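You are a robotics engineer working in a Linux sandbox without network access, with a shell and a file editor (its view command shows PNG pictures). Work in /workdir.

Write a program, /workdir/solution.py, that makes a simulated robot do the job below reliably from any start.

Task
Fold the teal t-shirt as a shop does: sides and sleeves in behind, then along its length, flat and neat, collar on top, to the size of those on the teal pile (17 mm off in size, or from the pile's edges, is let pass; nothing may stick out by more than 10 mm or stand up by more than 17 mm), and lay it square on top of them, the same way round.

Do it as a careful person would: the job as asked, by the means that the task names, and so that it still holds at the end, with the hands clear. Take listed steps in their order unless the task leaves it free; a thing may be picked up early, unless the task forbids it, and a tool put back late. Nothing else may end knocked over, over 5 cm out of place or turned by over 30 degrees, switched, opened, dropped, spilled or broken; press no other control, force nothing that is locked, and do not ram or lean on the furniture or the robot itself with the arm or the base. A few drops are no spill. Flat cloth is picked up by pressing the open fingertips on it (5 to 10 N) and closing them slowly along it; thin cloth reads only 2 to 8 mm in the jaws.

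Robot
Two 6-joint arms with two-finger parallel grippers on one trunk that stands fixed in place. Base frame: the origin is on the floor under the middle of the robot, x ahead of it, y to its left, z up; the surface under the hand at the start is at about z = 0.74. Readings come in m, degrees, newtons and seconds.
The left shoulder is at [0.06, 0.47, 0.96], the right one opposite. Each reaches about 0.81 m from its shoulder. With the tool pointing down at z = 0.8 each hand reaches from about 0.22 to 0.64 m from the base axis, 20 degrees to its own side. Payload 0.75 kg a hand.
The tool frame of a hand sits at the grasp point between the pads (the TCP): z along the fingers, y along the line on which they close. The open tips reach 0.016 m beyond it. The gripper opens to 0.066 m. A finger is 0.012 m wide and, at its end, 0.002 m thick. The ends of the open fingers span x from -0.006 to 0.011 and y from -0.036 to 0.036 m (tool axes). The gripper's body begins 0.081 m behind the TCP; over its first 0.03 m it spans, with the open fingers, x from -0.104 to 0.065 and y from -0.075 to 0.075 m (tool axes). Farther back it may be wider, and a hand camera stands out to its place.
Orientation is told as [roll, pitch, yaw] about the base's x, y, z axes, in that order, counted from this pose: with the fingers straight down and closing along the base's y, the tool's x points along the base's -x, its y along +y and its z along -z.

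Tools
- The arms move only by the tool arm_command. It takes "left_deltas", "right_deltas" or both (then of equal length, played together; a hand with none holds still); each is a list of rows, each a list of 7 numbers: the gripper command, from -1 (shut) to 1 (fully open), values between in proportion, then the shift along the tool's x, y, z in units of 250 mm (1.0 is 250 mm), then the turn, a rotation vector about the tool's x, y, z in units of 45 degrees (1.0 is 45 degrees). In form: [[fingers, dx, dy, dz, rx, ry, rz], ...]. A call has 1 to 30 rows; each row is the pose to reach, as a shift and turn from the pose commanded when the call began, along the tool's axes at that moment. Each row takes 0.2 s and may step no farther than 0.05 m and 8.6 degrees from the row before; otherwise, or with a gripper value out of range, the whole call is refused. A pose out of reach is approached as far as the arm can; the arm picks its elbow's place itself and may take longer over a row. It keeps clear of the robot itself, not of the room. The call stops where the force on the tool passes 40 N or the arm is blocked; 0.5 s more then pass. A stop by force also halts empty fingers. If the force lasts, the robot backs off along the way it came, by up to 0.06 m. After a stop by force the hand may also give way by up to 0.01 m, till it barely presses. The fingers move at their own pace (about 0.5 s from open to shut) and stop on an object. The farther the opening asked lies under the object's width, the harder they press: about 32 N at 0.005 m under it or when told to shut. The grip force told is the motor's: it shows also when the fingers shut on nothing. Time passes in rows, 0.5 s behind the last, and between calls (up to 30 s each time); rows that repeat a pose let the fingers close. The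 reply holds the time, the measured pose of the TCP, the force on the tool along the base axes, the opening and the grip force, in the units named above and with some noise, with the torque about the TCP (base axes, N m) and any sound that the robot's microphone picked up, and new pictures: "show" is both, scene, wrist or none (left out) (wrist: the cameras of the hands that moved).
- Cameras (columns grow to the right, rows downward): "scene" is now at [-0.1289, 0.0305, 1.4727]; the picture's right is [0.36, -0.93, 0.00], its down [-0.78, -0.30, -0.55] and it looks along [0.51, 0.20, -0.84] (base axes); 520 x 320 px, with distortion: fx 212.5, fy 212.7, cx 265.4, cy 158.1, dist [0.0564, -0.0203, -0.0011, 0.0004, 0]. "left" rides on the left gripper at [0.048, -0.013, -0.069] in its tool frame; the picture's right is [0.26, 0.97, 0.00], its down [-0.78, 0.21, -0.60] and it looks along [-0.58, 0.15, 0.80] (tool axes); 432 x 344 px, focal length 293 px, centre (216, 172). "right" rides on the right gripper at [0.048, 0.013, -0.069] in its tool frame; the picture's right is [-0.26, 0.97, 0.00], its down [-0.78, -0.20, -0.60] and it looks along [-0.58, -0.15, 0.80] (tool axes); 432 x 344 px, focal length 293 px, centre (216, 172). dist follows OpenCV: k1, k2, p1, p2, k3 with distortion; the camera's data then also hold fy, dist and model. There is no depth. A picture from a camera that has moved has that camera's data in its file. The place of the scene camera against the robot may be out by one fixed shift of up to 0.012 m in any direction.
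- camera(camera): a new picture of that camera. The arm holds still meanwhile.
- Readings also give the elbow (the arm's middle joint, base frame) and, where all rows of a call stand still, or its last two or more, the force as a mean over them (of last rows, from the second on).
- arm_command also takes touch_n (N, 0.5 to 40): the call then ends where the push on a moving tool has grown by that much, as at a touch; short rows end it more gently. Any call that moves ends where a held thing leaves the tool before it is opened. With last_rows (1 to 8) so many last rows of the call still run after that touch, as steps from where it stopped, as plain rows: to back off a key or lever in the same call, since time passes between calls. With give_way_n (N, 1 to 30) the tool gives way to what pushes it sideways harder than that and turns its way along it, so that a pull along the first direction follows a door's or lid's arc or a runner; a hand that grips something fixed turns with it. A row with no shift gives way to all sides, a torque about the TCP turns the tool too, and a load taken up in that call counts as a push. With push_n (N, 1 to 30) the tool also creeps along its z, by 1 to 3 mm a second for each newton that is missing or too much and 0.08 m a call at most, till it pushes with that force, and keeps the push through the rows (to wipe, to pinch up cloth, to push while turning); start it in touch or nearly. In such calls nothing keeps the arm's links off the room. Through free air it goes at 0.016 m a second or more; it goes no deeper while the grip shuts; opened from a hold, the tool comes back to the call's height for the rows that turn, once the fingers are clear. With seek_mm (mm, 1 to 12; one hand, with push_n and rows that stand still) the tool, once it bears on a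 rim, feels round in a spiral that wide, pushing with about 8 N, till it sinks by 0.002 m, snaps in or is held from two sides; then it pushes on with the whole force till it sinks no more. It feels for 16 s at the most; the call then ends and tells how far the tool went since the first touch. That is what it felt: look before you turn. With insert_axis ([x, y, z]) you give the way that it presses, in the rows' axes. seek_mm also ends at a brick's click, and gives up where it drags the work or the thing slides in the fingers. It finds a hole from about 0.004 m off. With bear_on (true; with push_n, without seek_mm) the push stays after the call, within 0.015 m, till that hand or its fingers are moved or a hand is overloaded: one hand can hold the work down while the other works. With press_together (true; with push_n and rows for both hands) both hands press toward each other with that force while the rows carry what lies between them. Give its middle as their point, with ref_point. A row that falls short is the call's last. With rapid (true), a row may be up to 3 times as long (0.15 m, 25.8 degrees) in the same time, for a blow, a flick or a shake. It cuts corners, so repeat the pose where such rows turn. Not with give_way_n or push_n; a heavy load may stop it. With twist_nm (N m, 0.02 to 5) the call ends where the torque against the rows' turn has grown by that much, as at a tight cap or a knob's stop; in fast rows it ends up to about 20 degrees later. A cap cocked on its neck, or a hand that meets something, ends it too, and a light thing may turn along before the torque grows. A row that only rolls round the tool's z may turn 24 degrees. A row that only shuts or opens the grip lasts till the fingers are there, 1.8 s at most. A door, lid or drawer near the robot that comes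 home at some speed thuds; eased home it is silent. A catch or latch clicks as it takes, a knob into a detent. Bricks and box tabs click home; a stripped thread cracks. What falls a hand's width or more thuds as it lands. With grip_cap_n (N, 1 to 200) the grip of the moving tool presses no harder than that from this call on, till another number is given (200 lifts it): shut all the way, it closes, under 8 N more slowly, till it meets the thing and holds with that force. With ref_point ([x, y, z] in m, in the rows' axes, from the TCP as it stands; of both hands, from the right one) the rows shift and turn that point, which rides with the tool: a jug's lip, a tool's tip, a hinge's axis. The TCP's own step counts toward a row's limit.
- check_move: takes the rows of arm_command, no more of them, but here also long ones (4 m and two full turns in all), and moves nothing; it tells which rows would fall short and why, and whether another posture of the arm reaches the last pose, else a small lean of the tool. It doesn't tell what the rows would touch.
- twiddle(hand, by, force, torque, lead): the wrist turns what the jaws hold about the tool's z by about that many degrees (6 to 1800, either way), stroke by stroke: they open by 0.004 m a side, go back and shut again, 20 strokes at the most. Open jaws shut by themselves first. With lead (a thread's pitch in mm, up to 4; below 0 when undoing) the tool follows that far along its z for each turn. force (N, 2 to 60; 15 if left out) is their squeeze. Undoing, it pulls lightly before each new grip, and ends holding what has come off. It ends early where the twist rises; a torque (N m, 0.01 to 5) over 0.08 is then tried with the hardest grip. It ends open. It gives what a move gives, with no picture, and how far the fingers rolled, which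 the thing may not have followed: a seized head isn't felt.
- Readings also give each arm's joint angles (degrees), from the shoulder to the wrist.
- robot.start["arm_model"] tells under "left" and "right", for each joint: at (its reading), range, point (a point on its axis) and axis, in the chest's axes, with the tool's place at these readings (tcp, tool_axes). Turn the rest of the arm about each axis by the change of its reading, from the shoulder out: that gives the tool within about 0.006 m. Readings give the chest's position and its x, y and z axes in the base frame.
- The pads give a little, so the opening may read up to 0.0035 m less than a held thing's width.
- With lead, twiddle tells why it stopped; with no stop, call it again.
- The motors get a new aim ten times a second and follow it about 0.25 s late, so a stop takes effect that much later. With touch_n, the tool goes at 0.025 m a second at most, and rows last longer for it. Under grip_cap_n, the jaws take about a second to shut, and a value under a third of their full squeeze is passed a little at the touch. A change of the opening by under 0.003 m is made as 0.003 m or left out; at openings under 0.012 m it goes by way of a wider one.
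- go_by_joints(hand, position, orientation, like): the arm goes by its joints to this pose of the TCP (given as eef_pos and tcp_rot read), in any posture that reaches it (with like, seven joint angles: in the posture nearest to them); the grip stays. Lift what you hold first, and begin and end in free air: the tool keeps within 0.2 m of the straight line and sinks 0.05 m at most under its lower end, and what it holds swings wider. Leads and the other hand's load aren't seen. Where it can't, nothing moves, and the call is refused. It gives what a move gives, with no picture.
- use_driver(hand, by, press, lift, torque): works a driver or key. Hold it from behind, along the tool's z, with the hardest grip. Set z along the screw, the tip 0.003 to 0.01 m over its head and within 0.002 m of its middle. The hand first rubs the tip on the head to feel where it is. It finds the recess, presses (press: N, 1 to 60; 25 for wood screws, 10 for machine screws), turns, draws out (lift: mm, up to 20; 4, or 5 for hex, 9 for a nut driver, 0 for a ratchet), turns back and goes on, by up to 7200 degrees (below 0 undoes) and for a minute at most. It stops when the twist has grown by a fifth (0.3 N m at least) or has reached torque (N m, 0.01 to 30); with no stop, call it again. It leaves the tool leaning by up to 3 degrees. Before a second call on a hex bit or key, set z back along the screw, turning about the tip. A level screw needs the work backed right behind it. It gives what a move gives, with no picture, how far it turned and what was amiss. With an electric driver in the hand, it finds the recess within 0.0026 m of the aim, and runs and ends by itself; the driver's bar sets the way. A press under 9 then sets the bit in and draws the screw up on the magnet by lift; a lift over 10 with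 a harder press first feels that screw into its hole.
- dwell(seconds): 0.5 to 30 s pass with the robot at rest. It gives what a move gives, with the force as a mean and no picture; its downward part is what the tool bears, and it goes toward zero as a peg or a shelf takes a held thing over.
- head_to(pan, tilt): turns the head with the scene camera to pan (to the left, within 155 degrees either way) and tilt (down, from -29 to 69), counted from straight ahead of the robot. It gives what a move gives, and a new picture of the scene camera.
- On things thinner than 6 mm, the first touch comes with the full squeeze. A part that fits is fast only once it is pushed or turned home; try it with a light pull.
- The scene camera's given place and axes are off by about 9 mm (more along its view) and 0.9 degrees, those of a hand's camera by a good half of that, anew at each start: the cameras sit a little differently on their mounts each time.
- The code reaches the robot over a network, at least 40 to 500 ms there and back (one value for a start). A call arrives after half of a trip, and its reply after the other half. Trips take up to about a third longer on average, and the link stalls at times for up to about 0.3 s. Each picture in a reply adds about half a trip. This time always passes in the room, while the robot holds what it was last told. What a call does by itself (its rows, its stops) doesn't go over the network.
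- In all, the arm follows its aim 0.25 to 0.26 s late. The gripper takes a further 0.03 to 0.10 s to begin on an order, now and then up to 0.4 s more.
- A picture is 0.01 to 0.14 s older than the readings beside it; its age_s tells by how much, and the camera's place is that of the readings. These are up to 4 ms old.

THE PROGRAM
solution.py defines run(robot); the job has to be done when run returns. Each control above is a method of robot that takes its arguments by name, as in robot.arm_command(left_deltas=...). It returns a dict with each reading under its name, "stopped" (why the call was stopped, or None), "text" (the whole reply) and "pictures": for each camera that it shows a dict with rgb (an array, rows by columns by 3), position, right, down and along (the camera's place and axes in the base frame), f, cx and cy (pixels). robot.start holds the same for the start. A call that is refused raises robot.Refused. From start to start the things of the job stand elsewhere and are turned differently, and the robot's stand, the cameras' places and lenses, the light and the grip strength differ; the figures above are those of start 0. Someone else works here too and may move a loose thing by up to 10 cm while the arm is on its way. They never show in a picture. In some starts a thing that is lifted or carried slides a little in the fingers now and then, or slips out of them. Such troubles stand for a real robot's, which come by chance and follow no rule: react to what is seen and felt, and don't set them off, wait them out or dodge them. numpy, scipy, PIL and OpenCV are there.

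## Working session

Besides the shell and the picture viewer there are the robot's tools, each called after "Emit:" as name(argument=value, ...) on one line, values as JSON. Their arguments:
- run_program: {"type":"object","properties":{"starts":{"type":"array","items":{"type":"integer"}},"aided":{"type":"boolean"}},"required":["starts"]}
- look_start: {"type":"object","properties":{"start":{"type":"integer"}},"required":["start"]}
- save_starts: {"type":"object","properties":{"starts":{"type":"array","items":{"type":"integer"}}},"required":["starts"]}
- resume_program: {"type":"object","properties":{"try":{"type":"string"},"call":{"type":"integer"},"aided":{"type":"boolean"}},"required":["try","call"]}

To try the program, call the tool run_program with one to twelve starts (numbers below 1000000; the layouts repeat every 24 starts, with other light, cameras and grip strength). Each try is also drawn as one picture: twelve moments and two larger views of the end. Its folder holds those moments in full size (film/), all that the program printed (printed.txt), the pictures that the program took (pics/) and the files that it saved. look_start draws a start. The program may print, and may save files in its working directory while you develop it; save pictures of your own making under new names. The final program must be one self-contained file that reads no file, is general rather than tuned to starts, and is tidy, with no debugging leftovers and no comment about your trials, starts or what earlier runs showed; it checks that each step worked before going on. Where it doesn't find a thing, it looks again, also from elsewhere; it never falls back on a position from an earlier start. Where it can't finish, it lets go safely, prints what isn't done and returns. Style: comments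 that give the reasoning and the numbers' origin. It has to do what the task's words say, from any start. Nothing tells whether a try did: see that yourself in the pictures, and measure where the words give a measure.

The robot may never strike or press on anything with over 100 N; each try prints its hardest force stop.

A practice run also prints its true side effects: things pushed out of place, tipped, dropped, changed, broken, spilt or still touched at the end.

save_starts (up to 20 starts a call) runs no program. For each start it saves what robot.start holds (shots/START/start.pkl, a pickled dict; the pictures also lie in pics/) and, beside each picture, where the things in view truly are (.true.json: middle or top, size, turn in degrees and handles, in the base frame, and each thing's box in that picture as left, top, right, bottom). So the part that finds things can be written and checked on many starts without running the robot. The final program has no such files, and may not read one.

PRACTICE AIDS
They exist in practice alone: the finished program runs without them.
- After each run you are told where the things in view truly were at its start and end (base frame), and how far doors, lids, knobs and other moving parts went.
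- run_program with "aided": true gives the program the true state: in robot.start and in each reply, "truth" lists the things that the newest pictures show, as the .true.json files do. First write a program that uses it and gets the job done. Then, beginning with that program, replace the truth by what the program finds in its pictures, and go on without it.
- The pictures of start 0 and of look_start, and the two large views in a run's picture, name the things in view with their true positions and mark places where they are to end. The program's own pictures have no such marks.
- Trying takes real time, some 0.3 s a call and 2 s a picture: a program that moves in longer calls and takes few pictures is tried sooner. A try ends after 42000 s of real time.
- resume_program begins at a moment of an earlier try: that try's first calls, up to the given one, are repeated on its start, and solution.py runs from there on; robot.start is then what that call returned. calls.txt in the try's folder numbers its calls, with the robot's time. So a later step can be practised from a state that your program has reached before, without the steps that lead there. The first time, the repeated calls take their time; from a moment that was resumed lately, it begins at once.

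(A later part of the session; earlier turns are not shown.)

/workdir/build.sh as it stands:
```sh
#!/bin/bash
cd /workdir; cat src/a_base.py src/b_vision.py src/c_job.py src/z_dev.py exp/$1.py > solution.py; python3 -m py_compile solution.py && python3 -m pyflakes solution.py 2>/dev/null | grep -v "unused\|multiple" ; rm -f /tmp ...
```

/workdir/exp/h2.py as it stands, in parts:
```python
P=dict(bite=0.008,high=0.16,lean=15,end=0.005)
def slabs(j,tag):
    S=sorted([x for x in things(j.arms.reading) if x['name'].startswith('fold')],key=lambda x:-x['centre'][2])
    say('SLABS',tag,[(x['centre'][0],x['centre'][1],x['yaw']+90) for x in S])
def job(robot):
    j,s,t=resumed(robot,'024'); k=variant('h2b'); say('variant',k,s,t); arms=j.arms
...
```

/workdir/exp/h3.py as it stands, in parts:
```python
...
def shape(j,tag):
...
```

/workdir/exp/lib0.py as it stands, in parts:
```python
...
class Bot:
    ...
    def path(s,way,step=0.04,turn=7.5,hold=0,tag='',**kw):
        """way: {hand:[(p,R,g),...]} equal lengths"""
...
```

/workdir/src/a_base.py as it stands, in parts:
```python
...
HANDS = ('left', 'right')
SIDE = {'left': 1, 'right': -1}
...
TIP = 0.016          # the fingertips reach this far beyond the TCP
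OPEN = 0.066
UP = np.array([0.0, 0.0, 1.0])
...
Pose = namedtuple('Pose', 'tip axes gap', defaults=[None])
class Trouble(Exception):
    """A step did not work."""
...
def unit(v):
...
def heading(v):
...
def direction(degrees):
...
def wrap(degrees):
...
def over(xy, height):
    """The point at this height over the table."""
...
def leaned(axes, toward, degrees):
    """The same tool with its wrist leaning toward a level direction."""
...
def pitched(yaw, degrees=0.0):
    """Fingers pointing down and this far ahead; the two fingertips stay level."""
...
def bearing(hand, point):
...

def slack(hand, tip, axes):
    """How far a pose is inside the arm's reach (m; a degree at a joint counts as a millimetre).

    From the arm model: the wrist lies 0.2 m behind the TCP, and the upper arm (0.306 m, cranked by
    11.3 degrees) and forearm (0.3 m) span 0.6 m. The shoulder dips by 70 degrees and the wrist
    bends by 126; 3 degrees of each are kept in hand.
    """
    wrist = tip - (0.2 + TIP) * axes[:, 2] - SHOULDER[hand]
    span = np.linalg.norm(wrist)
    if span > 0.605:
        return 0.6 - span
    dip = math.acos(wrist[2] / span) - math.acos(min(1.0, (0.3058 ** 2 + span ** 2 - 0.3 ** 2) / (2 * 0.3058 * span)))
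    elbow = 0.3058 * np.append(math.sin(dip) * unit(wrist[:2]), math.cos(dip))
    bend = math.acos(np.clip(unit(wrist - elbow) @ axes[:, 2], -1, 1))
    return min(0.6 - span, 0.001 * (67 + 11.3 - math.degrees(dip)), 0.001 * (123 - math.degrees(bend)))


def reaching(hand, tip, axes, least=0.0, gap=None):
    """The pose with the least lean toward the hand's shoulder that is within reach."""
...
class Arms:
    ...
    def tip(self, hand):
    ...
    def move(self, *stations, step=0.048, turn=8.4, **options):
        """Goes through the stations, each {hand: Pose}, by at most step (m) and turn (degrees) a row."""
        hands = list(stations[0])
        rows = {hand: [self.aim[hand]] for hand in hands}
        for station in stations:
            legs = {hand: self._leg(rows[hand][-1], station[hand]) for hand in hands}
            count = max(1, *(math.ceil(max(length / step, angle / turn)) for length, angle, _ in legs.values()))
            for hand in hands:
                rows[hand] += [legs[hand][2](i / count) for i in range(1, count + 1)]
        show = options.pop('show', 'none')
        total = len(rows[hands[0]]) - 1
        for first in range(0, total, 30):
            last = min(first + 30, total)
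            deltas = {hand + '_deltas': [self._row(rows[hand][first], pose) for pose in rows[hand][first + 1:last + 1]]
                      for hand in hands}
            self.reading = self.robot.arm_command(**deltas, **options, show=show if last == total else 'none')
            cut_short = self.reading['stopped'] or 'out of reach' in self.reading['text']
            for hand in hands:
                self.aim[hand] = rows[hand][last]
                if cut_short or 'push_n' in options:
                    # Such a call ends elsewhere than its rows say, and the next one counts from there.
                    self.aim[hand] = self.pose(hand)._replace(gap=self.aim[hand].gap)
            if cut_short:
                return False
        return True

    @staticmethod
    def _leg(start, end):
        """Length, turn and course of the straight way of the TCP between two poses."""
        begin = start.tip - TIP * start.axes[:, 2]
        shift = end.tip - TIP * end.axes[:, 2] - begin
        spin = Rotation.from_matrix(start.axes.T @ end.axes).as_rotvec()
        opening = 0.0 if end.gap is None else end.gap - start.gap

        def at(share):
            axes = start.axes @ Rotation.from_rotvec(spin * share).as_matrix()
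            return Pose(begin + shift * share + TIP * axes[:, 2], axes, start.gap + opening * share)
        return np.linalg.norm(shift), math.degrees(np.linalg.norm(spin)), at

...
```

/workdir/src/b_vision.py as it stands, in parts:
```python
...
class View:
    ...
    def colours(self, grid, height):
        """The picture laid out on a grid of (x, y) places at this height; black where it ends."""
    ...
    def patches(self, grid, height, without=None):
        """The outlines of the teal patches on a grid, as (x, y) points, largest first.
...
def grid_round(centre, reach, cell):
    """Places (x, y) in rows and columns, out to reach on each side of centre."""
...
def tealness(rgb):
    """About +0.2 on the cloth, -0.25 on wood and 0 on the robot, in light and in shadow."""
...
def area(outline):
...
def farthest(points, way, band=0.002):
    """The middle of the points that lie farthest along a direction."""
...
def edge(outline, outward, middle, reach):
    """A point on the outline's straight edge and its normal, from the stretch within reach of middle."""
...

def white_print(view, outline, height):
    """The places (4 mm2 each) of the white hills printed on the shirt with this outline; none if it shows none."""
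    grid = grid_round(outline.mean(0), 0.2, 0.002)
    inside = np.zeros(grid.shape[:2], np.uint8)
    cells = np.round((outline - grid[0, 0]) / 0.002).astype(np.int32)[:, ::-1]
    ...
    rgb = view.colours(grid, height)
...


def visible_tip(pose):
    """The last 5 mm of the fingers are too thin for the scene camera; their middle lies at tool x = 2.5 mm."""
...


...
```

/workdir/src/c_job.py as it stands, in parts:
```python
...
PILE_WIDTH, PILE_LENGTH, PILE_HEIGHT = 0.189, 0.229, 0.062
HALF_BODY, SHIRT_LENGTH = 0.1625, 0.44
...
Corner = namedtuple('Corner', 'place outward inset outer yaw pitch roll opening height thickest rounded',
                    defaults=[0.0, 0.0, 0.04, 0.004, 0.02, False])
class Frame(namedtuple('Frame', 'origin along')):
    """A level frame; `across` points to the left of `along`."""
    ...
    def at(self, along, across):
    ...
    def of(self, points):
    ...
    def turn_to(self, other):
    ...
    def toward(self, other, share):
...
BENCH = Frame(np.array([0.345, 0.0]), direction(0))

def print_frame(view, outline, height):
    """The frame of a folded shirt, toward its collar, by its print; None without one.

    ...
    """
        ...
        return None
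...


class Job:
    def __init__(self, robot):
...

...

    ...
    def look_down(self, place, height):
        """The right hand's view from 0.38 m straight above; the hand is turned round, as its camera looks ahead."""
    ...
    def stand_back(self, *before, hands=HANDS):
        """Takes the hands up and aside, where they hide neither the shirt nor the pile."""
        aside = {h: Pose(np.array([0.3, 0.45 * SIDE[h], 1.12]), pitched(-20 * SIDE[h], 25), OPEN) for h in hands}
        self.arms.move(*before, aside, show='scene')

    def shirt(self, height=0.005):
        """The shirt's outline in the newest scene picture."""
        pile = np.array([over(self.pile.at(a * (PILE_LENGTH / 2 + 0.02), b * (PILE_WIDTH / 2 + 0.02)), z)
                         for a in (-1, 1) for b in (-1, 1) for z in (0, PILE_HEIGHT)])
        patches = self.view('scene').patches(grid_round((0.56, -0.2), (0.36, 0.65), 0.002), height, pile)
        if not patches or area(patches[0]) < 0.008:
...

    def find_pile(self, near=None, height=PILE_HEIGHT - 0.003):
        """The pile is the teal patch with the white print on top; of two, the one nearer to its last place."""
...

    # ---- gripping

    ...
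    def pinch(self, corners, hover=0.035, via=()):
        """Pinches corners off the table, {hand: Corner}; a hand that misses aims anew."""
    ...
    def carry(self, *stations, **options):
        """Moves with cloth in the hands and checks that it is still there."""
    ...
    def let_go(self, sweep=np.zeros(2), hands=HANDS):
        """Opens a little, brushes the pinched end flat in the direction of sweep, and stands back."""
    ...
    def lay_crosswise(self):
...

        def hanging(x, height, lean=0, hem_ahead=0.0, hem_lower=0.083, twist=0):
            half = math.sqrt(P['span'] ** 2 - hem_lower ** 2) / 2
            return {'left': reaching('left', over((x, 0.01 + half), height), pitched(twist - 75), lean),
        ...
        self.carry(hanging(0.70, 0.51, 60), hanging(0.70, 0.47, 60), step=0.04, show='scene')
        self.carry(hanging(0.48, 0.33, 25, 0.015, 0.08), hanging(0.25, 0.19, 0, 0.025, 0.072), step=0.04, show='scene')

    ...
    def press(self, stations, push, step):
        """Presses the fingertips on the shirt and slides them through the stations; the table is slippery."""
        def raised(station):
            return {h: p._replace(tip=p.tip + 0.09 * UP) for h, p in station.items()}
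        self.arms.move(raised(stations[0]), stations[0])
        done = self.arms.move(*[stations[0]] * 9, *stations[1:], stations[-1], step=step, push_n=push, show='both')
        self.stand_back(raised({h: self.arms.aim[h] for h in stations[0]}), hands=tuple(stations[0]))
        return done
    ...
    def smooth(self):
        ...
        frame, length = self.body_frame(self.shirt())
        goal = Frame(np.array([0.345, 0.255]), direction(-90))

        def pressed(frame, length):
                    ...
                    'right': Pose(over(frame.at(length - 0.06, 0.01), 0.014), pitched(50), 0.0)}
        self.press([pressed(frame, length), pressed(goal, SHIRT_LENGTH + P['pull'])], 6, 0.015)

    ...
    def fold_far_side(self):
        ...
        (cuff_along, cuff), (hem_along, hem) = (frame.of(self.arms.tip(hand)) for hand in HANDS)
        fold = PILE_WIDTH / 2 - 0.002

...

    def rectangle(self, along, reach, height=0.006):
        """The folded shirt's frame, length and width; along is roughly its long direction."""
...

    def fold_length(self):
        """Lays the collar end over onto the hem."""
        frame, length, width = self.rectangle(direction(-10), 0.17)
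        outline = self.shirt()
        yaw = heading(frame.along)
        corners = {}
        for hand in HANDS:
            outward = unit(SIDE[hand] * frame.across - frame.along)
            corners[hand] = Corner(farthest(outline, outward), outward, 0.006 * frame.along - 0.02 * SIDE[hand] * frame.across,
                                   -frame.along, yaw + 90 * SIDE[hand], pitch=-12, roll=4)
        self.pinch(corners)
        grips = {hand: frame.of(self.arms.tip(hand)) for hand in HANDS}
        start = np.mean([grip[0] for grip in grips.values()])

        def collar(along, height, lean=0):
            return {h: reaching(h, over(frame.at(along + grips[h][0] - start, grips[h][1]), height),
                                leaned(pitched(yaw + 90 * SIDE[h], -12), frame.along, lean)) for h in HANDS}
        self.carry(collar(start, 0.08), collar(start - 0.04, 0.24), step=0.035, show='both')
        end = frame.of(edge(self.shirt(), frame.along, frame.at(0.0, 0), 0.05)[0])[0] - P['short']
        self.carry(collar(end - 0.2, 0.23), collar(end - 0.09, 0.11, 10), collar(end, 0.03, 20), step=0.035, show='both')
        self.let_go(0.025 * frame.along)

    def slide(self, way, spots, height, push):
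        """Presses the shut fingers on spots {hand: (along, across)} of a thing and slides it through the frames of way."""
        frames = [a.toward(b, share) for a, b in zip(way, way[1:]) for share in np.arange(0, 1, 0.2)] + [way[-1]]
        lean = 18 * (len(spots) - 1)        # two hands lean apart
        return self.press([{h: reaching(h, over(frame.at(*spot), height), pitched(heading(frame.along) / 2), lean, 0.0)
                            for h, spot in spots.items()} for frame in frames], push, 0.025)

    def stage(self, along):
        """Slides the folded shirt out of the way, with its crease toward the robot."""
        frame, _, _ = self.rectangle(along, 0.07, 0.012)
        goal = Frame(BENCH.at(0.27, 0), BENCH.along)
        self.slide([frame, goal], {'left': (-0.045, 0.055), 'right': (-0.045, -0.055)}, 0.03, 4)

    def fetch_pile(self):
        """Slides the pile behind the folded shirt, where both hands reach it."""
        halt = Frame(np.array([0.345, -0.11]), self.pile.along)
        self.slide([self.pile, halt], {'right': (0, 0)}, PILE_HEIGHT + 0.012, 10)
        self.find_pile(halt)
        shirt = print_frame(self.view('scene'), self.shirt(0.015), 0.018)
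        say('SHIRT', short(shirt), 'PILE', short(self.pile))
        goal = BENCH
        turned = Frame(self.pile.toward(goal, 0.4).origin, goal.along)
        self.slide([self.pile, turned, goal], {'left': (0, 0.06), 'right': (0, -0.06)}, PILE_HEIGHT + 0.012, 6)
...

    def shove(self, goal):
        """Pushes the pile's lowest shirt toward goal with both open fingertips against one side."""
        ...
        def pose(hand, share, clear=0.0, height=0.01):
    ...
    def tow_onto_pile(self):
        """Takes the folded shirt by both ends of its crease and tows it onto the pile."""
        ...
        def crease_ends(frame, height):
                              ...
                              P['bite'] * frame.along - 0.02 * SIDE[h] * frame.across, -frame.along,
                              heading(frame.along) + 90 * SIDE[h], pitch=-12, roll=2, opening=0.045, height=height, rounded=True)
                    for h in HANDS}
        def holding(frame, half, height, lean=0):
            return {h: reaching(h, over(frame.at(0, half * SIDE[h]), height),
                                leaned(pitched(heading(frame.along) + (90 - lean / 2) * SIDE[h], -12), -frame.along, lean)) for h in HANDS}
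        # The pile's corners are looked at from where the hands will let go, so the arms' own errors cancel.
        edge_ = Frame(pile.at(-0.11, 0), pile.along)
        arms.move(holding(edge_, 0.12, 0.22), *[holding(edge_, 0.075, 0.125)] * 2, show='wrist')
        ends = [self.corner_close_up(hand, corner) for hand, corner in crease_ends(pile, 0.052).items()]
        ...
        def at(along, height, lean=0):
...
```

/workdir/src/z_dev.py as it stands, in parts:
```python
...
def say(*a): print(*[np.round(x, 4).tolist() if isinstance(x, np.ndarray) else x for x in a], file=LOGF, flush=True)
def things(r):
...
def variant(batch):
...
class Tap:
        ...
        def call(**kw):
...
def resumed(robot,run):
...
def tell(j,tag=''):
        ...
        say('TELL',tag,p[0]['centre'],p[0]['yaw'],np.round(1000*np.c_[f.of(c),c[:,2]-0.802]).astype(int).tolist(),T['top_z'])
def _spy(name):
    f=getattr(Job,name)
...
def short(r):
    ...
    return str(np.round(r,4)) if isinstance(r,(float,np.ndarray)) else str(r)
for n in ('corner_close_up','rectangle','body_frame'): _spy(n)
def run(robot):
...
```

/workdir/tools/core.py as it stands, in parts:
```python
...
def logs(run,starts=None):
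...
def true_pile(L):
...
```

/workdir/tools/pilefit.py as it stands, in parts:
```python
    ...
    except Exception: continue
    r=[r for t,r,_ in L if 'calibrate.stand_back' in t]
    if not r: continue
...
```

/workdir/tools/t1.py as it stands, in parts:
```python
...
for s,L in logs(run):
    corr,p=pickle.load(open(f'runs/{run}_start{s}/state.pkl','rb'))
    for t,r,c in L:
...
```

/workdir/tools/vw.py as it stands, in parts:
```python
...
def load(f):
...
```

View /workdir/v/a.png

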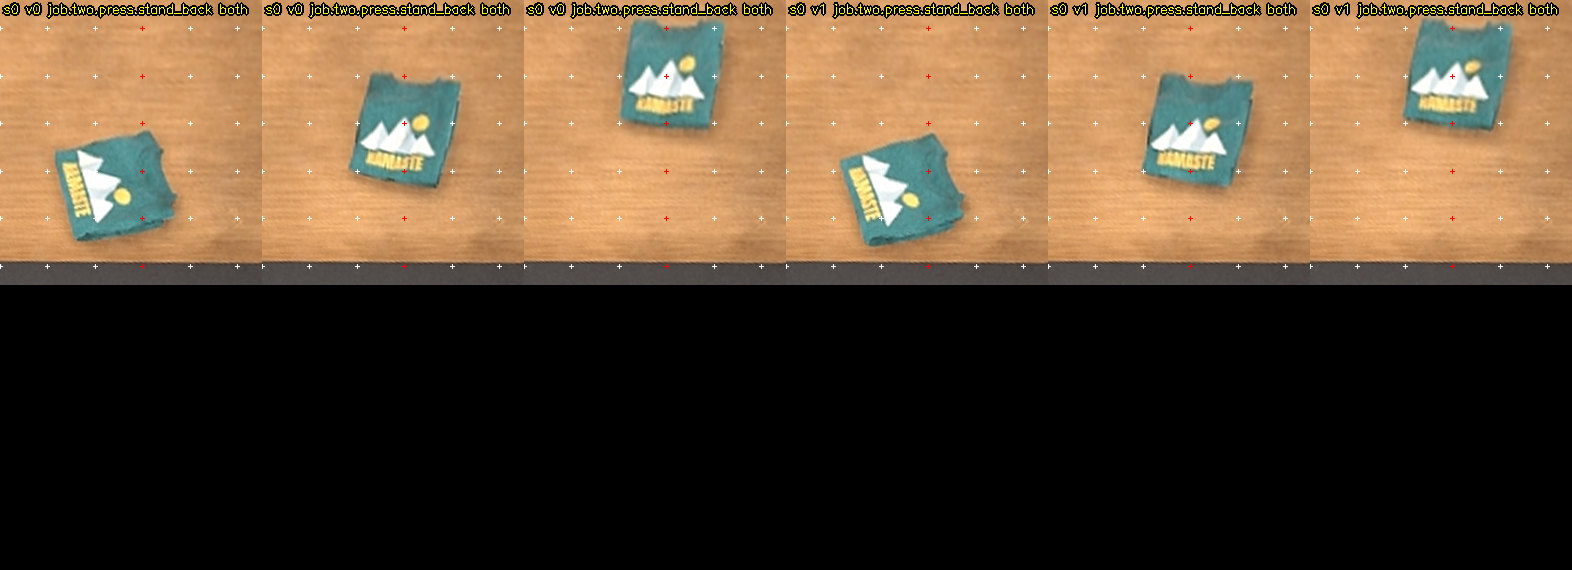

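```bash
cd /workdir; cp src/c_job.py src/c_job_v036.bak; python - <<'E'
s=open('src/a_base.py').read()
s=s.replace('''def slack(hand, tip, axes):''','''def twist(hand, pose):
    """About the last joint's angle: the tool's yaw against the arm's bearing."""
    (a, b), (c, d) = pose.axes[:2, :2]
    return wrap(math.degrees(math.atan2(-c - b, d - a)) - bearing(hand, pose.tip))


def slack(hand, tip, axes):''')
s=s.replace("legs = {hand: self._leg(rows[hand][-1], station[hand]) for hand in hands}","legs = {hand: self._leg(hand, rows[hand][-1], station[hand]) for hand in hands}")
s=s.replace("""        for first in range(0, total, 30):
            last = min(first + 30, total)
""","""        # A call takes 30 rows; the fast turns of free moves are kept under half a turn a call.
        most = 30 if 'push_n' in options else 21
        for first in range(0, total, most):
            last = min(first + most, total)
""")
s=s.replace("def _leg(start, end):","def _leg(hand, start, end):")
s=s.replace("""        opening = 0.0 if end.gap""","""        turn = twist(hand, end) - twist(hand, start) + bearing(hand, end.tip) - bearing(hand, start.tip)
        if abs(turn) > 120 and turn * (start.axes @ spin)[2] < 0:
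            spin *= 1 - 2 * math.pi / np.linalg.norm(spin)      # the short way round would pass the joint's end
        opening = 0.0 if end.gap""")
open('src/a_base.py','w').write(s)

s=open('src/b_vision.py').read()
a=s.index('def white_print'); b=s.index('def visible_tip')
s=s[:a]+'''def white_hills(view, outline, height):
    """The places (4 mm2 each) of each print of white hills, 55 cm2 in size, that lies within an outline."""
    grid = grid_round((outline.min(0) + outline.max(0)) / 2, np.ptp(outline, axis=0) / 2 + 0.05, 0.002)
    inside = np.zeros(grid.shape[:2], np.uint8)
    cells = np.round((outline - grid[0, 0]) / 0.002).astype(np.int32)[:, ::-1]
    cv2.fillConvexPoly(inside, cv2.convexHull(np.ascontiguousarray(cells)), 1)
    rgb = view.colours(grid, height)
    # In blue light the white is twice as bright as the cloth, the wood and the print's yellow.
    cloth, white = np.percentile(rgb[inside > 0, 2], (50, 97))
    _, labels = cv2.connectedComponents((rgb[..., 2] > (cloth + white) / 2).astype(np.uint8))
    sizes = np.bincount(labels[inside > 0])
    found = [grid[(labels == label) & (tealness(rgb) < 0.09)] for label in np.flatnonzero(sizes > 600) if label]
    return [hills for hills in found if 800 < len(hills) < 2000]


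'''+s[b:]
open('src/b_vision.py','w').write(s)

s=open('src/c_job.py').read()
a=s.index('def print_frame'); b=s.index('class Job')
s=s[:a]+'''def print_frame(hills):
    """The frame of a folded shirt, toward its collar, by its print.

    On the pile's shirts the hills lie 50 mm behind the middle. They taper toward the collar, and
    their long axis is 1.9 degrees off the shirt's width.
    """
    middle = hills.mean(0)
    up = np.linalg.svd(hills - middle, full_matrices=False)[2][1]
    along = direction(heading(up * np.sign(np.sum(((hills - middle) @ up) ** 3))) + 1.9)
    return Frame(middle + 0.05 * along, along)


def pile_corners(pile, margin=0.0):
    return np.array([pile.at(a * (PILE_LENGTH / 2 + margin), b * (PILE_WIDTH / 2 + margin)) for a in (-1, 1) for b in (-1, 1)])


'''+s[b:]
s=s.replace("""        self.arms.move(*before, aside, show='scene')

""","""        if self.arms.move(*before, aside, show='scene'):
            return
        for hand in hands:
            self.arms.free(hand, aside[hand])
        self.arms.move(aside, show='scene')

""")
s=s.replace("""        pile = np.array([over(self.pile.at(a * (PILE_LENGTH / 2 + 0.02), b * (PILE_WIDTH / 2 + 0.02)), z)
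                         for a in (-1, 1) for b in (-1, 1) for z in (0, PILE_HEIGHT)])
""","""        pile = np.array([over(corner, z) for corner in pile_corners(self.pile, 0.02) for z in (0, PILE_HEIGHT)])
""")
a=s.index('    def find_pile'); b=s.index('    # ---- gripping')
s=s[:a]+'''    def folded(self, height, near=None):
        """The frame of the folded shirt nearest to a place, or else of the one that is best centred on its print."""
        view = self.view('scene')
        found = [(print_frame(hills), outline.mean(0) if near is None else near)
                 for outline in view.patches(grid_round((0.5, -0.2), (0.36, 0.65), 0.002), height) if area(outline) > 0.015
                 for hills in white_hills(view, outline, height)]
        found = [(np.linalg.norm(frame.origin - place), frame) for frame, place in found]
        if not found or min(found)[0] > 0.15:
            raise Trouble('no folded shirt with its print on top is in view')
        return min(found)[1]

    def find_pile(self, near=None):
        self.pile = self.folded(PILE_HEIGHT - 0.003, near)

'''+s[b:]
s=s.replace("""            return {h: p._replace(tip=p.tip + 0.09 * UP) for h, p in station.items()}
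        self.arms.move(raised(stations[0]), stations[0])
        done = self.arms.move(*[stations[0]] * 9, *stations[1:], stations[-1], step=step, push_n=push, show='both')
""","""            return {h: reaching(h, p.tip + 0.09 * UP, p.axes, gap=p.gap) for h, p in station.items()}
        done = (self.arms.move(raised(stations[0]), stations[0])
                and self.arms.move(*[stations[0]] * 9, *stations[1:], stations[-1], step=step, push_n=push, show='both'))
""")
s=s.replace("goal = Frame(np.array([0.345, 0.255]), direction(-90))","goal = Frame(np.array([0.335, 0.14]), direction(P['psi']))")
s=s.replace("self.press([pressed(frame, length), pressed(goal, SHIRT_LENGTH + P['pull'])], 6, 0.015)","self.press([pressed(frame, length), pressed(goal, SHIRT_LENGTH + P['pull'])], 6, 0.015)")
# crosswise span
s=s.replace("""        def hanging(x, height, lean=0, hem_ahead=0.0, hem_lower=0.083, twist=0):
            half = math.sqrt(P['span'] ** 2 - hem_lower ** 2) / 2""","""        def hanging(x, height, lean=0, hem_ahead=0.0, hem_lower=0.083, twist=0, span=P['span']):
            half = math.sqrt(span ** 2 - hem_lower ** 2) / 2""")
s=s.replace("hanging(0.48, 0.33, 25, 0.015, 0.08), hanging(0.25, 0.19, 0, 0.025, 0.072), step","hanging(0.48, 0.33, 25, 0.015, 0.08, span=P['span2']), hanging(0.25, 0.19, 0, 0.025, 0.072, span=0.32), step")
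a=s.index('        fold = PILE_WIDTH / 2 - 0.002'); b=s.index('    def rectangle')
s=s[:a]+'''        # The strip tapers a little, so that its hem half will lie hidden under its collar half.
        cuff_end, hem_fold = 2 * P['fold'] - cuff, P['hemfold']
        hem_end = 2 * hem_fold - hem

        def sides(at_cuff, at_hem, twist, lean):
            return {'left': reaching('left', over(frame.at(cuff_along, at_cuff[0]), at_cuff[1]),
                                     leaned(pitched(yaw + twist), -across, lean)),
                    'right': reaching('right', over(frame.at(hem_along, at_hem[0]), at_hem[1]), leaned(pitched(yaw), -across, lean))}
        self.carry(sides((cuff - 0.04, 0.05), (hem - 0.012, 0.035), 15, 0), sides((hem_fold, 0.08), (hem_fold + 0.005, 0.072), 0, 0),
                   sides((cuff_end + 0.05, 0.06), (hem_end + 0.025, 0.058), -10, P['flean'] / 2),
                   sides((cuff_end, 0.022), (hem_end, 0.018), -15, P['flean']), step=0.03, show='both')
        self.let_go(-0.012 * frame.across)

'''+s[b:]
a=s.index('    def fold_length'); b=s.index('    def shove')
s=s[:a]+'''    def fold_length(self):
        """Lays the collar end over, a little beyond the hem."""
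        frame, length, width = self.rectangle(direction(P['psi']), 0.17)
        outline = self.shirt()
        yaw = heading(frame.along)
        pitch = {'left': 0, 'right': -18}       # the hands' bodies have to clear each other
        corners = {}
        for hand in HANDS:
            outward = unit(SIDE[hand] * frame.across - frame.along)
            corners[hand] = Corner(farthest(outline, outward), outward, 0.006 * frame.along - 0.02 * SIDE[hand] * frame.across,
                                   -frame.along, yaw + 90 * SIDE[hand], pitch=pitch[hand], roll=4)
        self.pinch(corners)
        grips = {hand: frame.of(self.arms.tip(hand)) for hand in HANDS}
        start = np.mean([grip[0] for grip in grips.values()])

        def collar(along, height, lean=0):
            return {h: reaching(h, over(frame.at(along + grips[h][0] - start, grips[h][1]), height),
                                leaned(pitched(yaw + 90 * SIDE[h], pitch[h]), frame.along, lean)) for h in HANDS}
        self.carry(collar(start, 0.08), collar(start - P['back'], 0.24), step=0.035, show='both')
        hem = edge(self.shirt(), frame.along, frame.at(0.0, 0), 0.05)[0]
        end = frame.of(hem)[0] + P['beyond']
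        say('HEM', hem, frame.of(hem), start)
        self.carry(collar(end - 0.22, 0.23), collar(end - 0.09, 0.11, 10), collar(end, 0.025, 20), step=0.035, show='both')
        self.let_go(0.025 * frame.along)
        return Frame(frame.at(end - 0.1, 0), frame.along)

    def slide(self, way, height, push, hands=HANDS, behind=0.0, skew=0, part=0.012):
        """Presses shut fingers on a thing and slides it through the frames of way.

        Two hands stand side by side, this far behind its middle and askew by this angle. They lean
        apart, so pressing brings their tips together; parting them by as much keeps cloth taut.
        """
        frames = [a.toward(b, share) for a, b in zip(way, way[1:]) for share in np.arange(0, 1, 0.2)] + [way[-1]]
        pair = len(hands) - 1
        stations = []
        for i, frame in enumerate(frames):
            yaw, half = heading(frame.along) + skew, 0.065 + part * min(1, i / 2)
            stations.append({h: reaching(h, over(frame.at(-behind, 0) + pair * SIDE[h] * half * direction(yaw + 90), height),
                                         pitched(yaw), 18 * pair, 0.0) for h in hands})
        return self.press(stations, push, 0.03)

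    def make_room(self):
        """Slides the pile aside where it stands in the way of the hem."""
        overlap = pile_corners(self.pile)[:, 1].max() + 0.36
        if overlap > 0:
            goal = Frame(self.pile.origin - [0, overlap + 0.015], self.pile.along)
            self.slide([self.pile, goal], PILE_HEIGHT + 0.012, 10, ('right',))
            self.find_pile(goal.origin)

    def package(self, near):
        frame = self.folded(0.018, near)
        return Frame(frame.at(-0.015, 0), frame.along)

    def stage(self, near):
        """Turns the folded shirt's crease toward the robot and slides it out beyond the bench."""
        turned, goal = (Frame(BENCH.at(ahead, 0), BENCH.along) for ahead in (0.135, 0.275))
        self.slide([self.package(near), turned], 0.03, 4, behind=0.01, skew=40)
        self.slide([self.package(turned.origin), goal], 0.03, 4, behind=0.05, part=0.006)

    def fetch_pile(self):
        """Slides the pile onto the bench."""
        self.find_pile(self.pile.origin)
        way = [Frame(np.array(place), self.pile.along) for place in ((0.365, -0.28), (0.36, -0.165))]
        self.slide([self.pile, *way], PILE_HEIGHT + 0.012, 10, ('right',))
        self.find_pile(way[-1].origin)
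        self.slide([self.pile, Frame(BENCH.at(0, -0.12), BENCH.along), BENCH], PILE_HEIGHT + 0.012, 6)
        self.find_pile(BENCH.origin)

'''+s[b:]
s=s.replace("""        shirt = print_frame(self.view('scene'), self.shirt(0.015), 0.018)
        if shirt is None:
            raise Trouble('the print is not on top of the folded shirt')
""","""        shirt = self.package(BENCH.at(0.275, 0))
""")
s=s.replace("pitch=-12, roll=2, opening=0.045","pitch=-18, roll=2, opening=0.045").replace("(90 - lean / 2) * SIDE[h], -12)","(90 - lean / 2) * SIDE[h], -18)")
s=s.replace("*[holding(edge_, 0.075, 0.125)] * 2","*[holding(edge_, 0.065, 0.125)] * 2")
open('src/c_job.py','w').write(s)

s=open('src/a_base.py').read()
s=s.replace('''    @staticmethod
    def _leg''','''    def free(self, hand, pose):
        """Gets a hand that was stopped back to a pose in free air: up and open first, then by its joints."""
        stuck = self.pose(hand)
        self.move({hand: Pose(stuck.tip - 0.03 * stuck.axes[:, 2] + 0.08 * UP, stuck.axes, OPEN)})
        angles = Rotation.from_matrix(pose.axes @ np.diag([-1.0, 1.0, -1.0])).as_euler('xyz', degrees=True)
        self.reading = self.robot.go_by_joints(hand=hand, position=(pose.tip - TIP * pose.axes[:, 2]).tolist(),
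                                               orientation=angles.tolist(), like=[0, 0, 0, 90, 0, 60, 0])
        self.aim[hand] = pose
        if self.reading['stopped']:
            raise Trouble('a hand is stuck')

    @staticmethod
    def _leg''')
open('src/a_base.py','w').write(s)
s=open('src/z_dev.py').read()
s=s.replace("for n in ('corner_close_up','rectangle','body_frame'): _spy(n)","for n in ('corner_close_up','rectangle','body_frame','folded'): _spy(n)")
s=s.replace("def _spy(name):","""def slabs(j,tag):
    S=sorted([x for x in things(j.arms.reading) if x['name'].startswith('fold')],key=lambda x:-x['centre'][2])
    say('SLABS',tag,[(x['centre'][0],x['centre'][1],x['yaw']+90) for x in S])
def _spy(name):""")
open('src/z_dev.py','w').write(s)
E
cat > exp/h4.py <<'E'
P=dict(bite=0.008,high=0.16,lean=15,end=0.008,span=0.315)
def peek(j,tag):
    j.look_down(j.pile.origin,0.03); slabs(j,tag); tell(j,tag); j.stand_back()
def job(robot):
    j,s,t=resumed(robot,'024'); k=variant('h4'); say('variant',k,s,t); arms=j.arms
    j.find_pile(); home=j.pile; slabs(j,'home')
    j.slide([j.package(np.array([0.43,0])),Frame(BENCH.at(0.275,0),BENCH.along)],0.03,4,behind=0.05,part=0.006)
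    j.fetch_pile(); slabs(j,'fetched')
    j.tow_onto_pile(); tell(j,'laid'); peek(j,'laid')
    top=j.folded(0.08,j.pile.origin); rel=(top.of(j.pile.origin),top.turn_to(j.pile)); say(rel)
    def pile(near):
        t=j.folded(0.08,near); j.pile=Frame(t.at(*rel[0]),direction(heading(t.along)+rel[1])); say('pile',short(j.pile)); return j.pile
    g=Frame(np.array([0.36,-0.15]),direction(-25))
    j.slide([j.pile,g],0.09,7); pile(g.origin); peek(j,'turned')
    j.slide([j.pile,Frame(home.origin,j.pile.along)],0.09,12,('right',)); pile(home.origin); peek(j,'home')
    p=arms.pose('right'); arms.move({'right':Pose(p.tip+[0.1,0.1,0],pitched(190,-18))}); arms.free('right',p._replace(gap=OPEN)); say(arms.reading['text'])
E
./build.sh h4; python -c "import solution"
```

```text
(no output)
```

Emit:
resume_program(try="024_start0", call=46, aided=true)

```text
start 0: the program ran to its end; ended at 171 s after 3 calls; force stops 0; side effects: none; picture: runs/041_start0/film.png
truly, at the start (base frame, m): teal t-shirt middle [0.423, 0.073, 0.768], its own corners (two of the hem, then the upper outer ends) [[0.37, 0.112, 0.742], [0.367, 0.02, 0.742], [0.386, -0.016, 0.741], [0.41, 0.166, 0.741]], the middle of its top edge [0.51, 0.02, 0.742], 21% lying open; folded teal t-shirt middle [0.45, -0.392, 0.792], turned -94.0 degrees
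truly, at the end (base frame, m): teal t-shirt middle [0.605, -0.005, 0.753], its own corners (two of the hem, then the upper outer ends) [[0.698, 0.044, 0.757], [0.683, -0.047, 0.748], [0.631, 0.014, 0.762], [0.63, 0.035, 0.75]], the middle of its top edge [0.705, -0.009, 0.742], 27% lying open; folded teal t-shirt middle [0.45, -0.392, 0.792], turned -94.0 degrees; folded teal t-shirt middle [0.453, -0.401, 0.771], turned -93.0 degrees; folded teal t-shirt middle [0.458, -0.397, 0.75], turned -95.0 degrees
TROUBLE no folded shirt with its print on top is in view
```

```bash
cd /workdir; grep -v "shirt \[" runs/041_start0/log.txt | cut -c1-200 | grep -v "^     .*gap 0.06[56]" | grep -v "stand_back" | tail -70;  python tools/pics.py v/a.png 3 1.1 041 'r:look_down'
```

```text
  > folded -> F(0.422,-0.009,-2.1)
SLABS home [(0.45, -0.392, -4.0), (0.453, -0.401, -3.0), (0.458, -0.397, -5.0)]
  > folded -> F(0.451,-0.008,-2.2)
[1] job.slide.press both t=161.9 real=3  
     left tip [0.3956, 0.0597, 0.7758] [-14.1, -12.4, -0.4] err [7, 1, 6] F [0.2, -0.9, 0.5] gap 0.0 
     right tip [0.3884, -0.0698, 0.7766] [14.3, -11.3, -3.5] err [5, 1, 7] F [0.3, 0.4, 0.8] gap 0.0 
[2] job.slide.press! both t=166.8 real=60  
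     left tip [0.5741, 0.0633, 0.7507] [-11.6, -14.1, 1.7] err [4, -8, -19] F [-4.2, 3.5, 2.9] gap 0.0 
     right tip [0.5727, -0.0632, 0.7516] [11.2, -13.9, -1.8] err [3, 8, -18] F [-5.7, -2.9, 1.6] gap 0.0 
TROUBLE no folded shirt with its print on top is in viewTraceback (most recent call last):
  File "/workdir/tools/pics.py", line 33, in <module>
    mont(ims,cols,out,1.0,labs)
    ~~~~^^^^^^^^^^^^^^^^^^^^^^^
  File "/workdir/tools/mont.py", line 11, in mont
    h=max(i.shape[0] for i in ims);w=max(i.shape[1] for i in ims)
ValueError: max() iterable argument is empty
```

View /workdir/v/a.png

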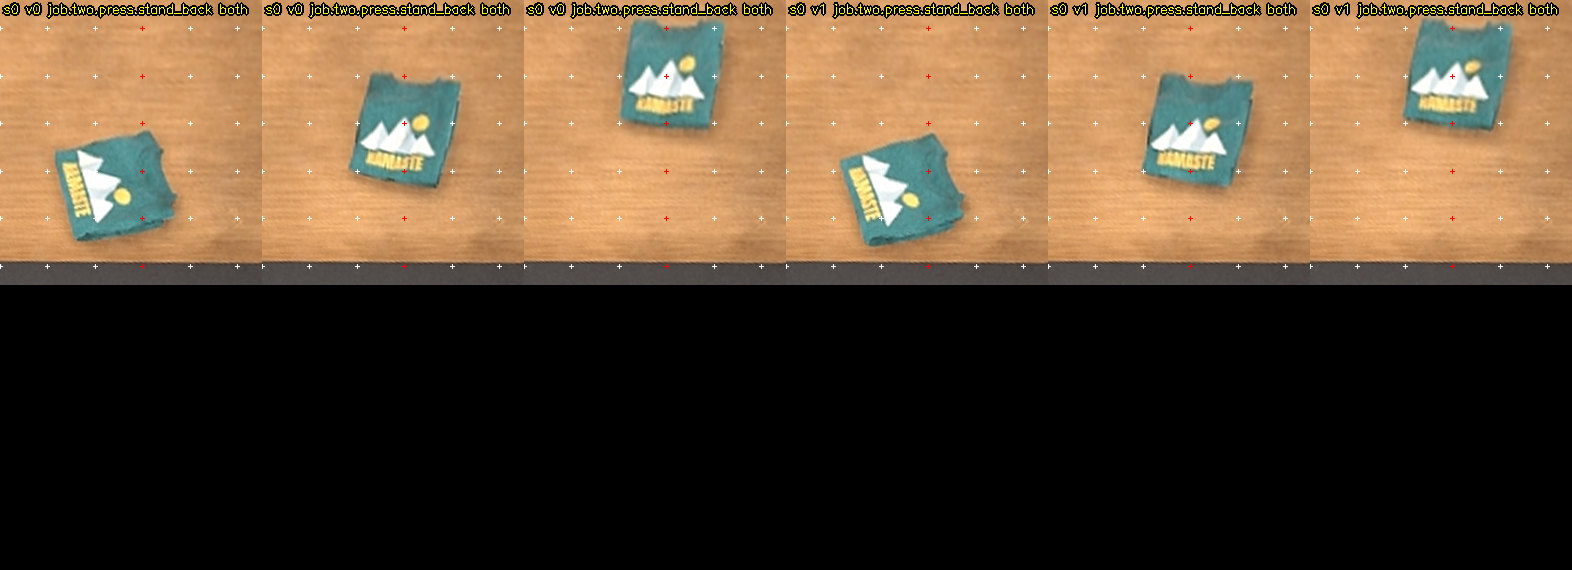

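```bash
cd /workdir; sed -i 's/j.find_pile(); home/j.find_pile(j.pile.origin); home/' exp/h4.py; ./build.sh h4; cat > tools/t2.py <<'E'
import sys; sys.path.insert(0,'tools')
from core import *
import types
seen=set()
for run in ('028','024','023','022','021','020'):
  for s,L in logs(run):
    try: corr,p=pickle.load(open(f'runs/{run}_start{s}/state.pkl','rb'))
    except Exception: continue
    if s in seen: continue
    rs=[r for t,r,c in L if 'calibrate.stand_back' in t]
    if not rs: continue
    seen.add(s)
    j=Job(types.SimpleNamespace(start=rs[-1])); j.correction=corr
    T=true_pile(L); v=j.view('scene')
    n=[[len(h) for h in white_hills(v,o,0.059)] for o in v.patches(grid_round((0.5,-0.2),(0.36,0.65),0.002),0.059) if area(o)>0.015]
    j.find_pile(); print(run,s,T['centre'][:2],T['yaw']+90,np.round(1000*(j.pile.origin-T['centre'][:2])),round(heading(j.pile.along)-T['yaw']-90,1),n,round(pile_corners(j.pile)[:,1].max(),3))
E
python tools/t2.py
```

```text
028 0 [0.45, -0.392] -4.0 [-1.  0.] 0.5 [[1453], []] -0.29
028 1 [0.501, -0.489] -1.0 [3. 2.] 0.4 [[1456], []] -0.391
028 2 [0.357, -0.592] -27.0 [-0. -2.] -0.4 [[1432], []] -0.458
028 4 [0.541, -0.53] 12.0 [10. -6.] 0.6 [[1445], []] -0.418
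028 6 [0.473, -0.405] 33.0 [-4.  5.] -0.4 [[], [1369]] -0.259
028 7 [0.427, -0.647] -22.0 [-4.  5.] -0.6 [[1380], []] -0.511
028 8 [0.325, -0.515] 20.0 [-11.  18.] -0.6 [[1367], []] -0.37
028 9 [0.545, -0.595] -29.0 [ 4. -1.] -0.1 [[1421], []] -0.457
028 10 [0.401, -0.423] -29.0 [-1.  6.] -1.3 [[], [1395]] -0.278
028 12 [0.481, -0.469] -12.0 [-1.  4.] 0.6 [[1446], []] -0.35
028 13 [0.417, -0.444] -26.0 [ 7. -5.] 1.0 [[1695], []] -0.314
028 15 [0.579, -0.627] -22.0 [-3.  5.] -0.6 [[], [1329]] -0.49
023 3 [0.443, -0.523] 16.0 [ 2. -1.] 0.4 [[1437], []] -0.401
023 5 [0.392, -0.641] 13.0 [ 7. -8.] 0.5 [[1474], []] -0.531
023 11 [0.354, -0.384] 8.0 [-1.  3.] 0.1 [[1481], []] -0.271
023 14 [0.475, -0.495] -30.0 [ 8. -1.] 0.2 [[1408], []] -0.357
```

Emit:
resume_program(try="024_start0", call=46, aided=true)

```text
start 0: the program ran to its end; ended at 275 s after 28 calls; force stops 0; side effects: tee pile was pushed out of place; picture: runs/042_start0/film.png
truly, at the start (base frame, m): teal t-shirt middle [0.423, 0.073, 0.768], its own corners (two of the hem, then the upper outer ends) [[0.37, 0.112, 0.742], [0.367, 0.02, 0.742], [0.386, -0.016, 0.741], [0.41, 0.166, 0.741]], the middle of its top edge [0.51, 0.02, 0.742], 21% lying open; folded teal t-shirt middle [0.45, -0.392, 0.792], turned -94.0 degrees
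truly, at the end (base frame, m): teal t-shirt middle [0.352, -0.127, 0.785], its own corners (two of the hem, then the upper outer ends) [[0.461, -0.128, 0.786], [0.407, -0.154, 0.76], [0.387, -0.151, 0.785], [0.401, -0.122, 0.804]], the middle of its top edge [0.436, -0.19, 0.742], 20% lying open
TROUBLE no folded shirt with its print on top is in view
```

```bash
cd /workdir; grep -v "shirt \[" runs/042_start0/log.txt | cut -c1-200 | grep -v "^     .*gap 0.06[56]" | grep -v "stand_back" | tail -70; rm v/a.png; python tools/pics.py v/a.png 3 1.1 042 'r:look_down'
```

```text
[1] job.slide.press both t=161.9 real=3  
     left tip [0.3949, 0.0591, 0.7757] [-13.7, -12.5, -0.5] err [7, 0, 6] F [0.1, -0.9, 0.5] gap 0.0 
     right tip [0.3883, -0.0695, 0.776] [14.6, -11.5, -3.5] err [5, 1, 6] F [0.3, 0.5, 0.8] gap 0.0 
[2] job.slide.press! both t=166.9 real=94  
     left tip [0.5741, 0.0632, 0.7507] [-11.3, -13.9, 1.7] err [4, -8, -19] F [-4.3, 3.5, 2.9] gap 0.0 
     right tip [0.5726, -0.0629, 0.7514] [11.1, -13.9, -1.6] err [3, 8, -19] F [-5.7, -2.9, 1.9] gap 0.0 
  > folded -> F(0.450,-0.392,-3.4)
[4] job.fetch_pile.slide.press right t=173.9 real=142  
     right tip [0.4568, -0.3944, 0.8171] [0.8, -1.0, -3.2] err [7, -3, 3] F [0.2, 0.3, 0.8] gap 0.0 
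[5] job.fetch_pile.slide.press! right t=178.7 real=153  
     right tip [0.3731, -0.176, 0.7963] [0.1, -1.0, -3.8] err [13, -11, -18] F [0.0, -5.1, 9.2] gap 0.0 
  > folded -> F(0.365,-0.173,-2.3)
[7] job.fetch_pile.slide.press both t=186.2 real=162  
     left tip [0.3713, -0.1003, 0.8094] [-14.7, -9.5, -1.1] err [4, 8, -5] F [-2.1, 5.1, -1.1] gap 0.0 
     right tip [0.3577, -0.23, 0.8124] [12.1, -13.8, -3.2] err [-4, 8, -2] F [0.1, 0.3, -0.5] gap 0.0 
[8] job.fetch_pile.slide.press! both t=191.0 real=173  
     left tip [0.3535, 0.0469, 0.7965] [-18.4, -12.8, 1.2] err [8, -30, -18] F [0.1, -7.6, 12.8] gap 0.0 
     right tip [0.3411, -0.0729, 0.7983] [14.4, -10.1, -0.7] err [-4, 4, -16] F [-2.3, -4.8, 3.9] gap 0.0 
  > folded -> F(0.346,-0.014,-0.5)
SLABS fetched []
  > folded -> F(0.630,-0.000,-0.5)
SHIRT F(0.615,-0.000,-0.5) PILE F(0.346,-0.014,-0.5)
[10] job.tow_onto_pile both t=199.6 real=183  
  > corner_close_up left [0.2318, 0.0771] -> [0.237  0.0615]
  > corner_close_up right [0.2301, -0.1029] -> [ 0.2347 -0.0996]
[11] job.tow_onto_pile.pinch both t=202.4 real=186  
  > corner_close_up left [0.5009, 0.0907] -> [0.5013 0.0888]
  > corner_close_up right [0.4995, -0.0893] -> [ 0.502  -0.0951]
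[12] job.tow_onto_pile.pinch both t=204.1 real=193  
     left tip [0.5057, 0.0812, 0.7551] [0.1, 14.1, 90.6] err [-1, 30, -27] F [-2.9, 1.9, 0.6] gap 0.045 
     right tip [0.5095, -0.0747, 0.7628] [2.0, 18.4, -90.0] err [-1, 8, 2] F [1.0, 1.4, 1.1] gap 0.045 
[13] job.tow_onto_pile.pinch both t=205.3 real=215  
     left tip [0.5108, 0.0758, 0.7487] [-0.1, 14.5, 90.7] err [1, 31, -27] F [-3.0, 3.1, 1.1] gap 0.045 
     right tip [0.5094, -0.075, 0.7524] [2.2, 18.6, -89.7] err [-1, 10, 3] F [0.4, 0.5, 1.3] gap 0.045 
[14] job.tow_onto_pile.pinch! both t=218.3 real=482  
     left tip [0.5147, 0.0671, 0.7439] [-0.7, 15.1, 90.7] err [5, 23, -32] F [-1.5, 2.0, 6.0] gap 0.0068 
     right tip [0.5127, -0.0754, 0.7488] [2.4, 18.8, -90.0] err [2, 9, -1] F [1.3, 1.4, 5.6] gap 0.0057 
[15] job.tow_onto_pile.carry both t=221.8 real=544  
     left tip [0.423, 0.0518, 0.8811] [-8.8, 15.7, 81.6] err [-3, 1, -19] F [1.9, -2.5, -1.0] gap 0.0057 
     right tip [0.4233, -0.0944, 0.8884] [8.7, 15.9, -82.7] err [-2, -2, -12] F [2.9, 2.0, -0.4] gap 0.0052 
TELL edge [0.346, -0.018, 0.792] -91.0 [[78, -97, 86], [204, -102, -47], [199, 84, -52], [75, 87, 72]] 0.902
[16] job.tow_onto_pile.carry both t=224.1 real=588  
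     left tip [0.3251, 0.0519, 0.8852] [-14.4, 14.5, 77.4] err [-1, 1, -15] F [1.8, -2.2, -0.8] gap 0.0057 
     right tip [0.3247, -0.0934, 0.8929] [14.4, 14.5, -78.8] err [0, -2, -7] F [3.0, 1.6, -0.8] gap 0.0052 
TELL mid [0.345, -0.018, 0.792] -91.0 [[-19, -98, 90], [140, -107, -14], [139, 85, -2], [-20, 86, 86]] 0.905
[17] job.tow_onto_pile.carry both t=227.0 real=635  
     left tip [0.2447, 0.0522, 0.8227] [-15.4, 15.2, 77.4] err [0, 0, -2] F [0.7, -0.9, 0.9] gap 0.0057 
     right tip [0.2437, -0.0921, 0.8279] [15.6, 15.3, -78.7] err [1, -2, 3] F [0.5, 0.1, 0.5] gap 0.0052 
TELL down [0.345, -0.018, 0.792] -91.0 [[-100, 85, 24], [-99, -99, 24], [89, -109, 22], [84, 98, 1]] 0.843
[19] job.peek.look_down right t=236.7 real=669  
SLABS laid [(0.345, -0.018, -1.0), (0.351, -0.027, 0.0), (0.356, -0.024, -3.0)]
TELL laid [0.345, -0.018, 0.792] -91.0 [[-107, 87, 9], [-107, -99, 8], [89, -108, 22], [84, 98, 0]] 0.836
  > folded -> F(0.351,-0.023,-1.0)
(array([-0.0054516 ,  0.00871277]), 0.4977558066536574)
[21] job.slide.press both t=244.3 real=677  
     left tip [0.3433, 0.0514, 0.8284] [-14.4, -10.0, 0.4] err [-3, 0, -2] F [0.2, -1.0, 0.7] gap 0.0 
     right tip [0.3454, -0.082, 0.8332] [14.5, -10.4, -1.4] err [0, -3, 3] F [0.5, 0.6, 0.2] gap 0.0 
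[22] job.slide.press! both t=249.2 real=754  
     left tip [0.3952, -0.0784, 0.8096] [-9.6, -14.3, -23.6] err [3, 2, -20] F [-2.7, 5.5, 4.4] gap 0.0 
     right tip [0.3345, -0.2098, 0.7802] [16.2, -6.2, -25.5] err [7, 10, -50] F [0.9, 1.6, -0.4] gap 0.0 
  > folded -> F(0.364,-0.135,-40.4)
pile F(0.366,-0.124,-39.9)
[24] job.peek.look_down right t=258.3 real=794  
SLABS turned [(0.345, -0.018, -1.0), (0.351, -0.027, 0.0), (0.356, -0.024, -3.0)]
TELL turned [0.345, -0.018, 0.792] -91.0 [[-123, -105, -18], [89, -156, -48], [129, -52, -14], [-24, 23, 11]] 0.835
[26] job.slide.press right t=266.0 real=800  
     right tip [0.3681, -0.1259, 0.8359] [0.5, -0.2, -39.8] err [2, -1, 6] F [0.7, 0.8, -0.5] gap 0.0 
[27] job.slide.press! right t=271.0 real=837  
     right tip [0.4463, -0.3915, 0.7495] [0.1, 0.6, -40.2] err [-3, 0, -80] F [-1.8, -0.1, 0.5] gap 0.0 
TROUBLE no folded shirt with its print on top is in view
```

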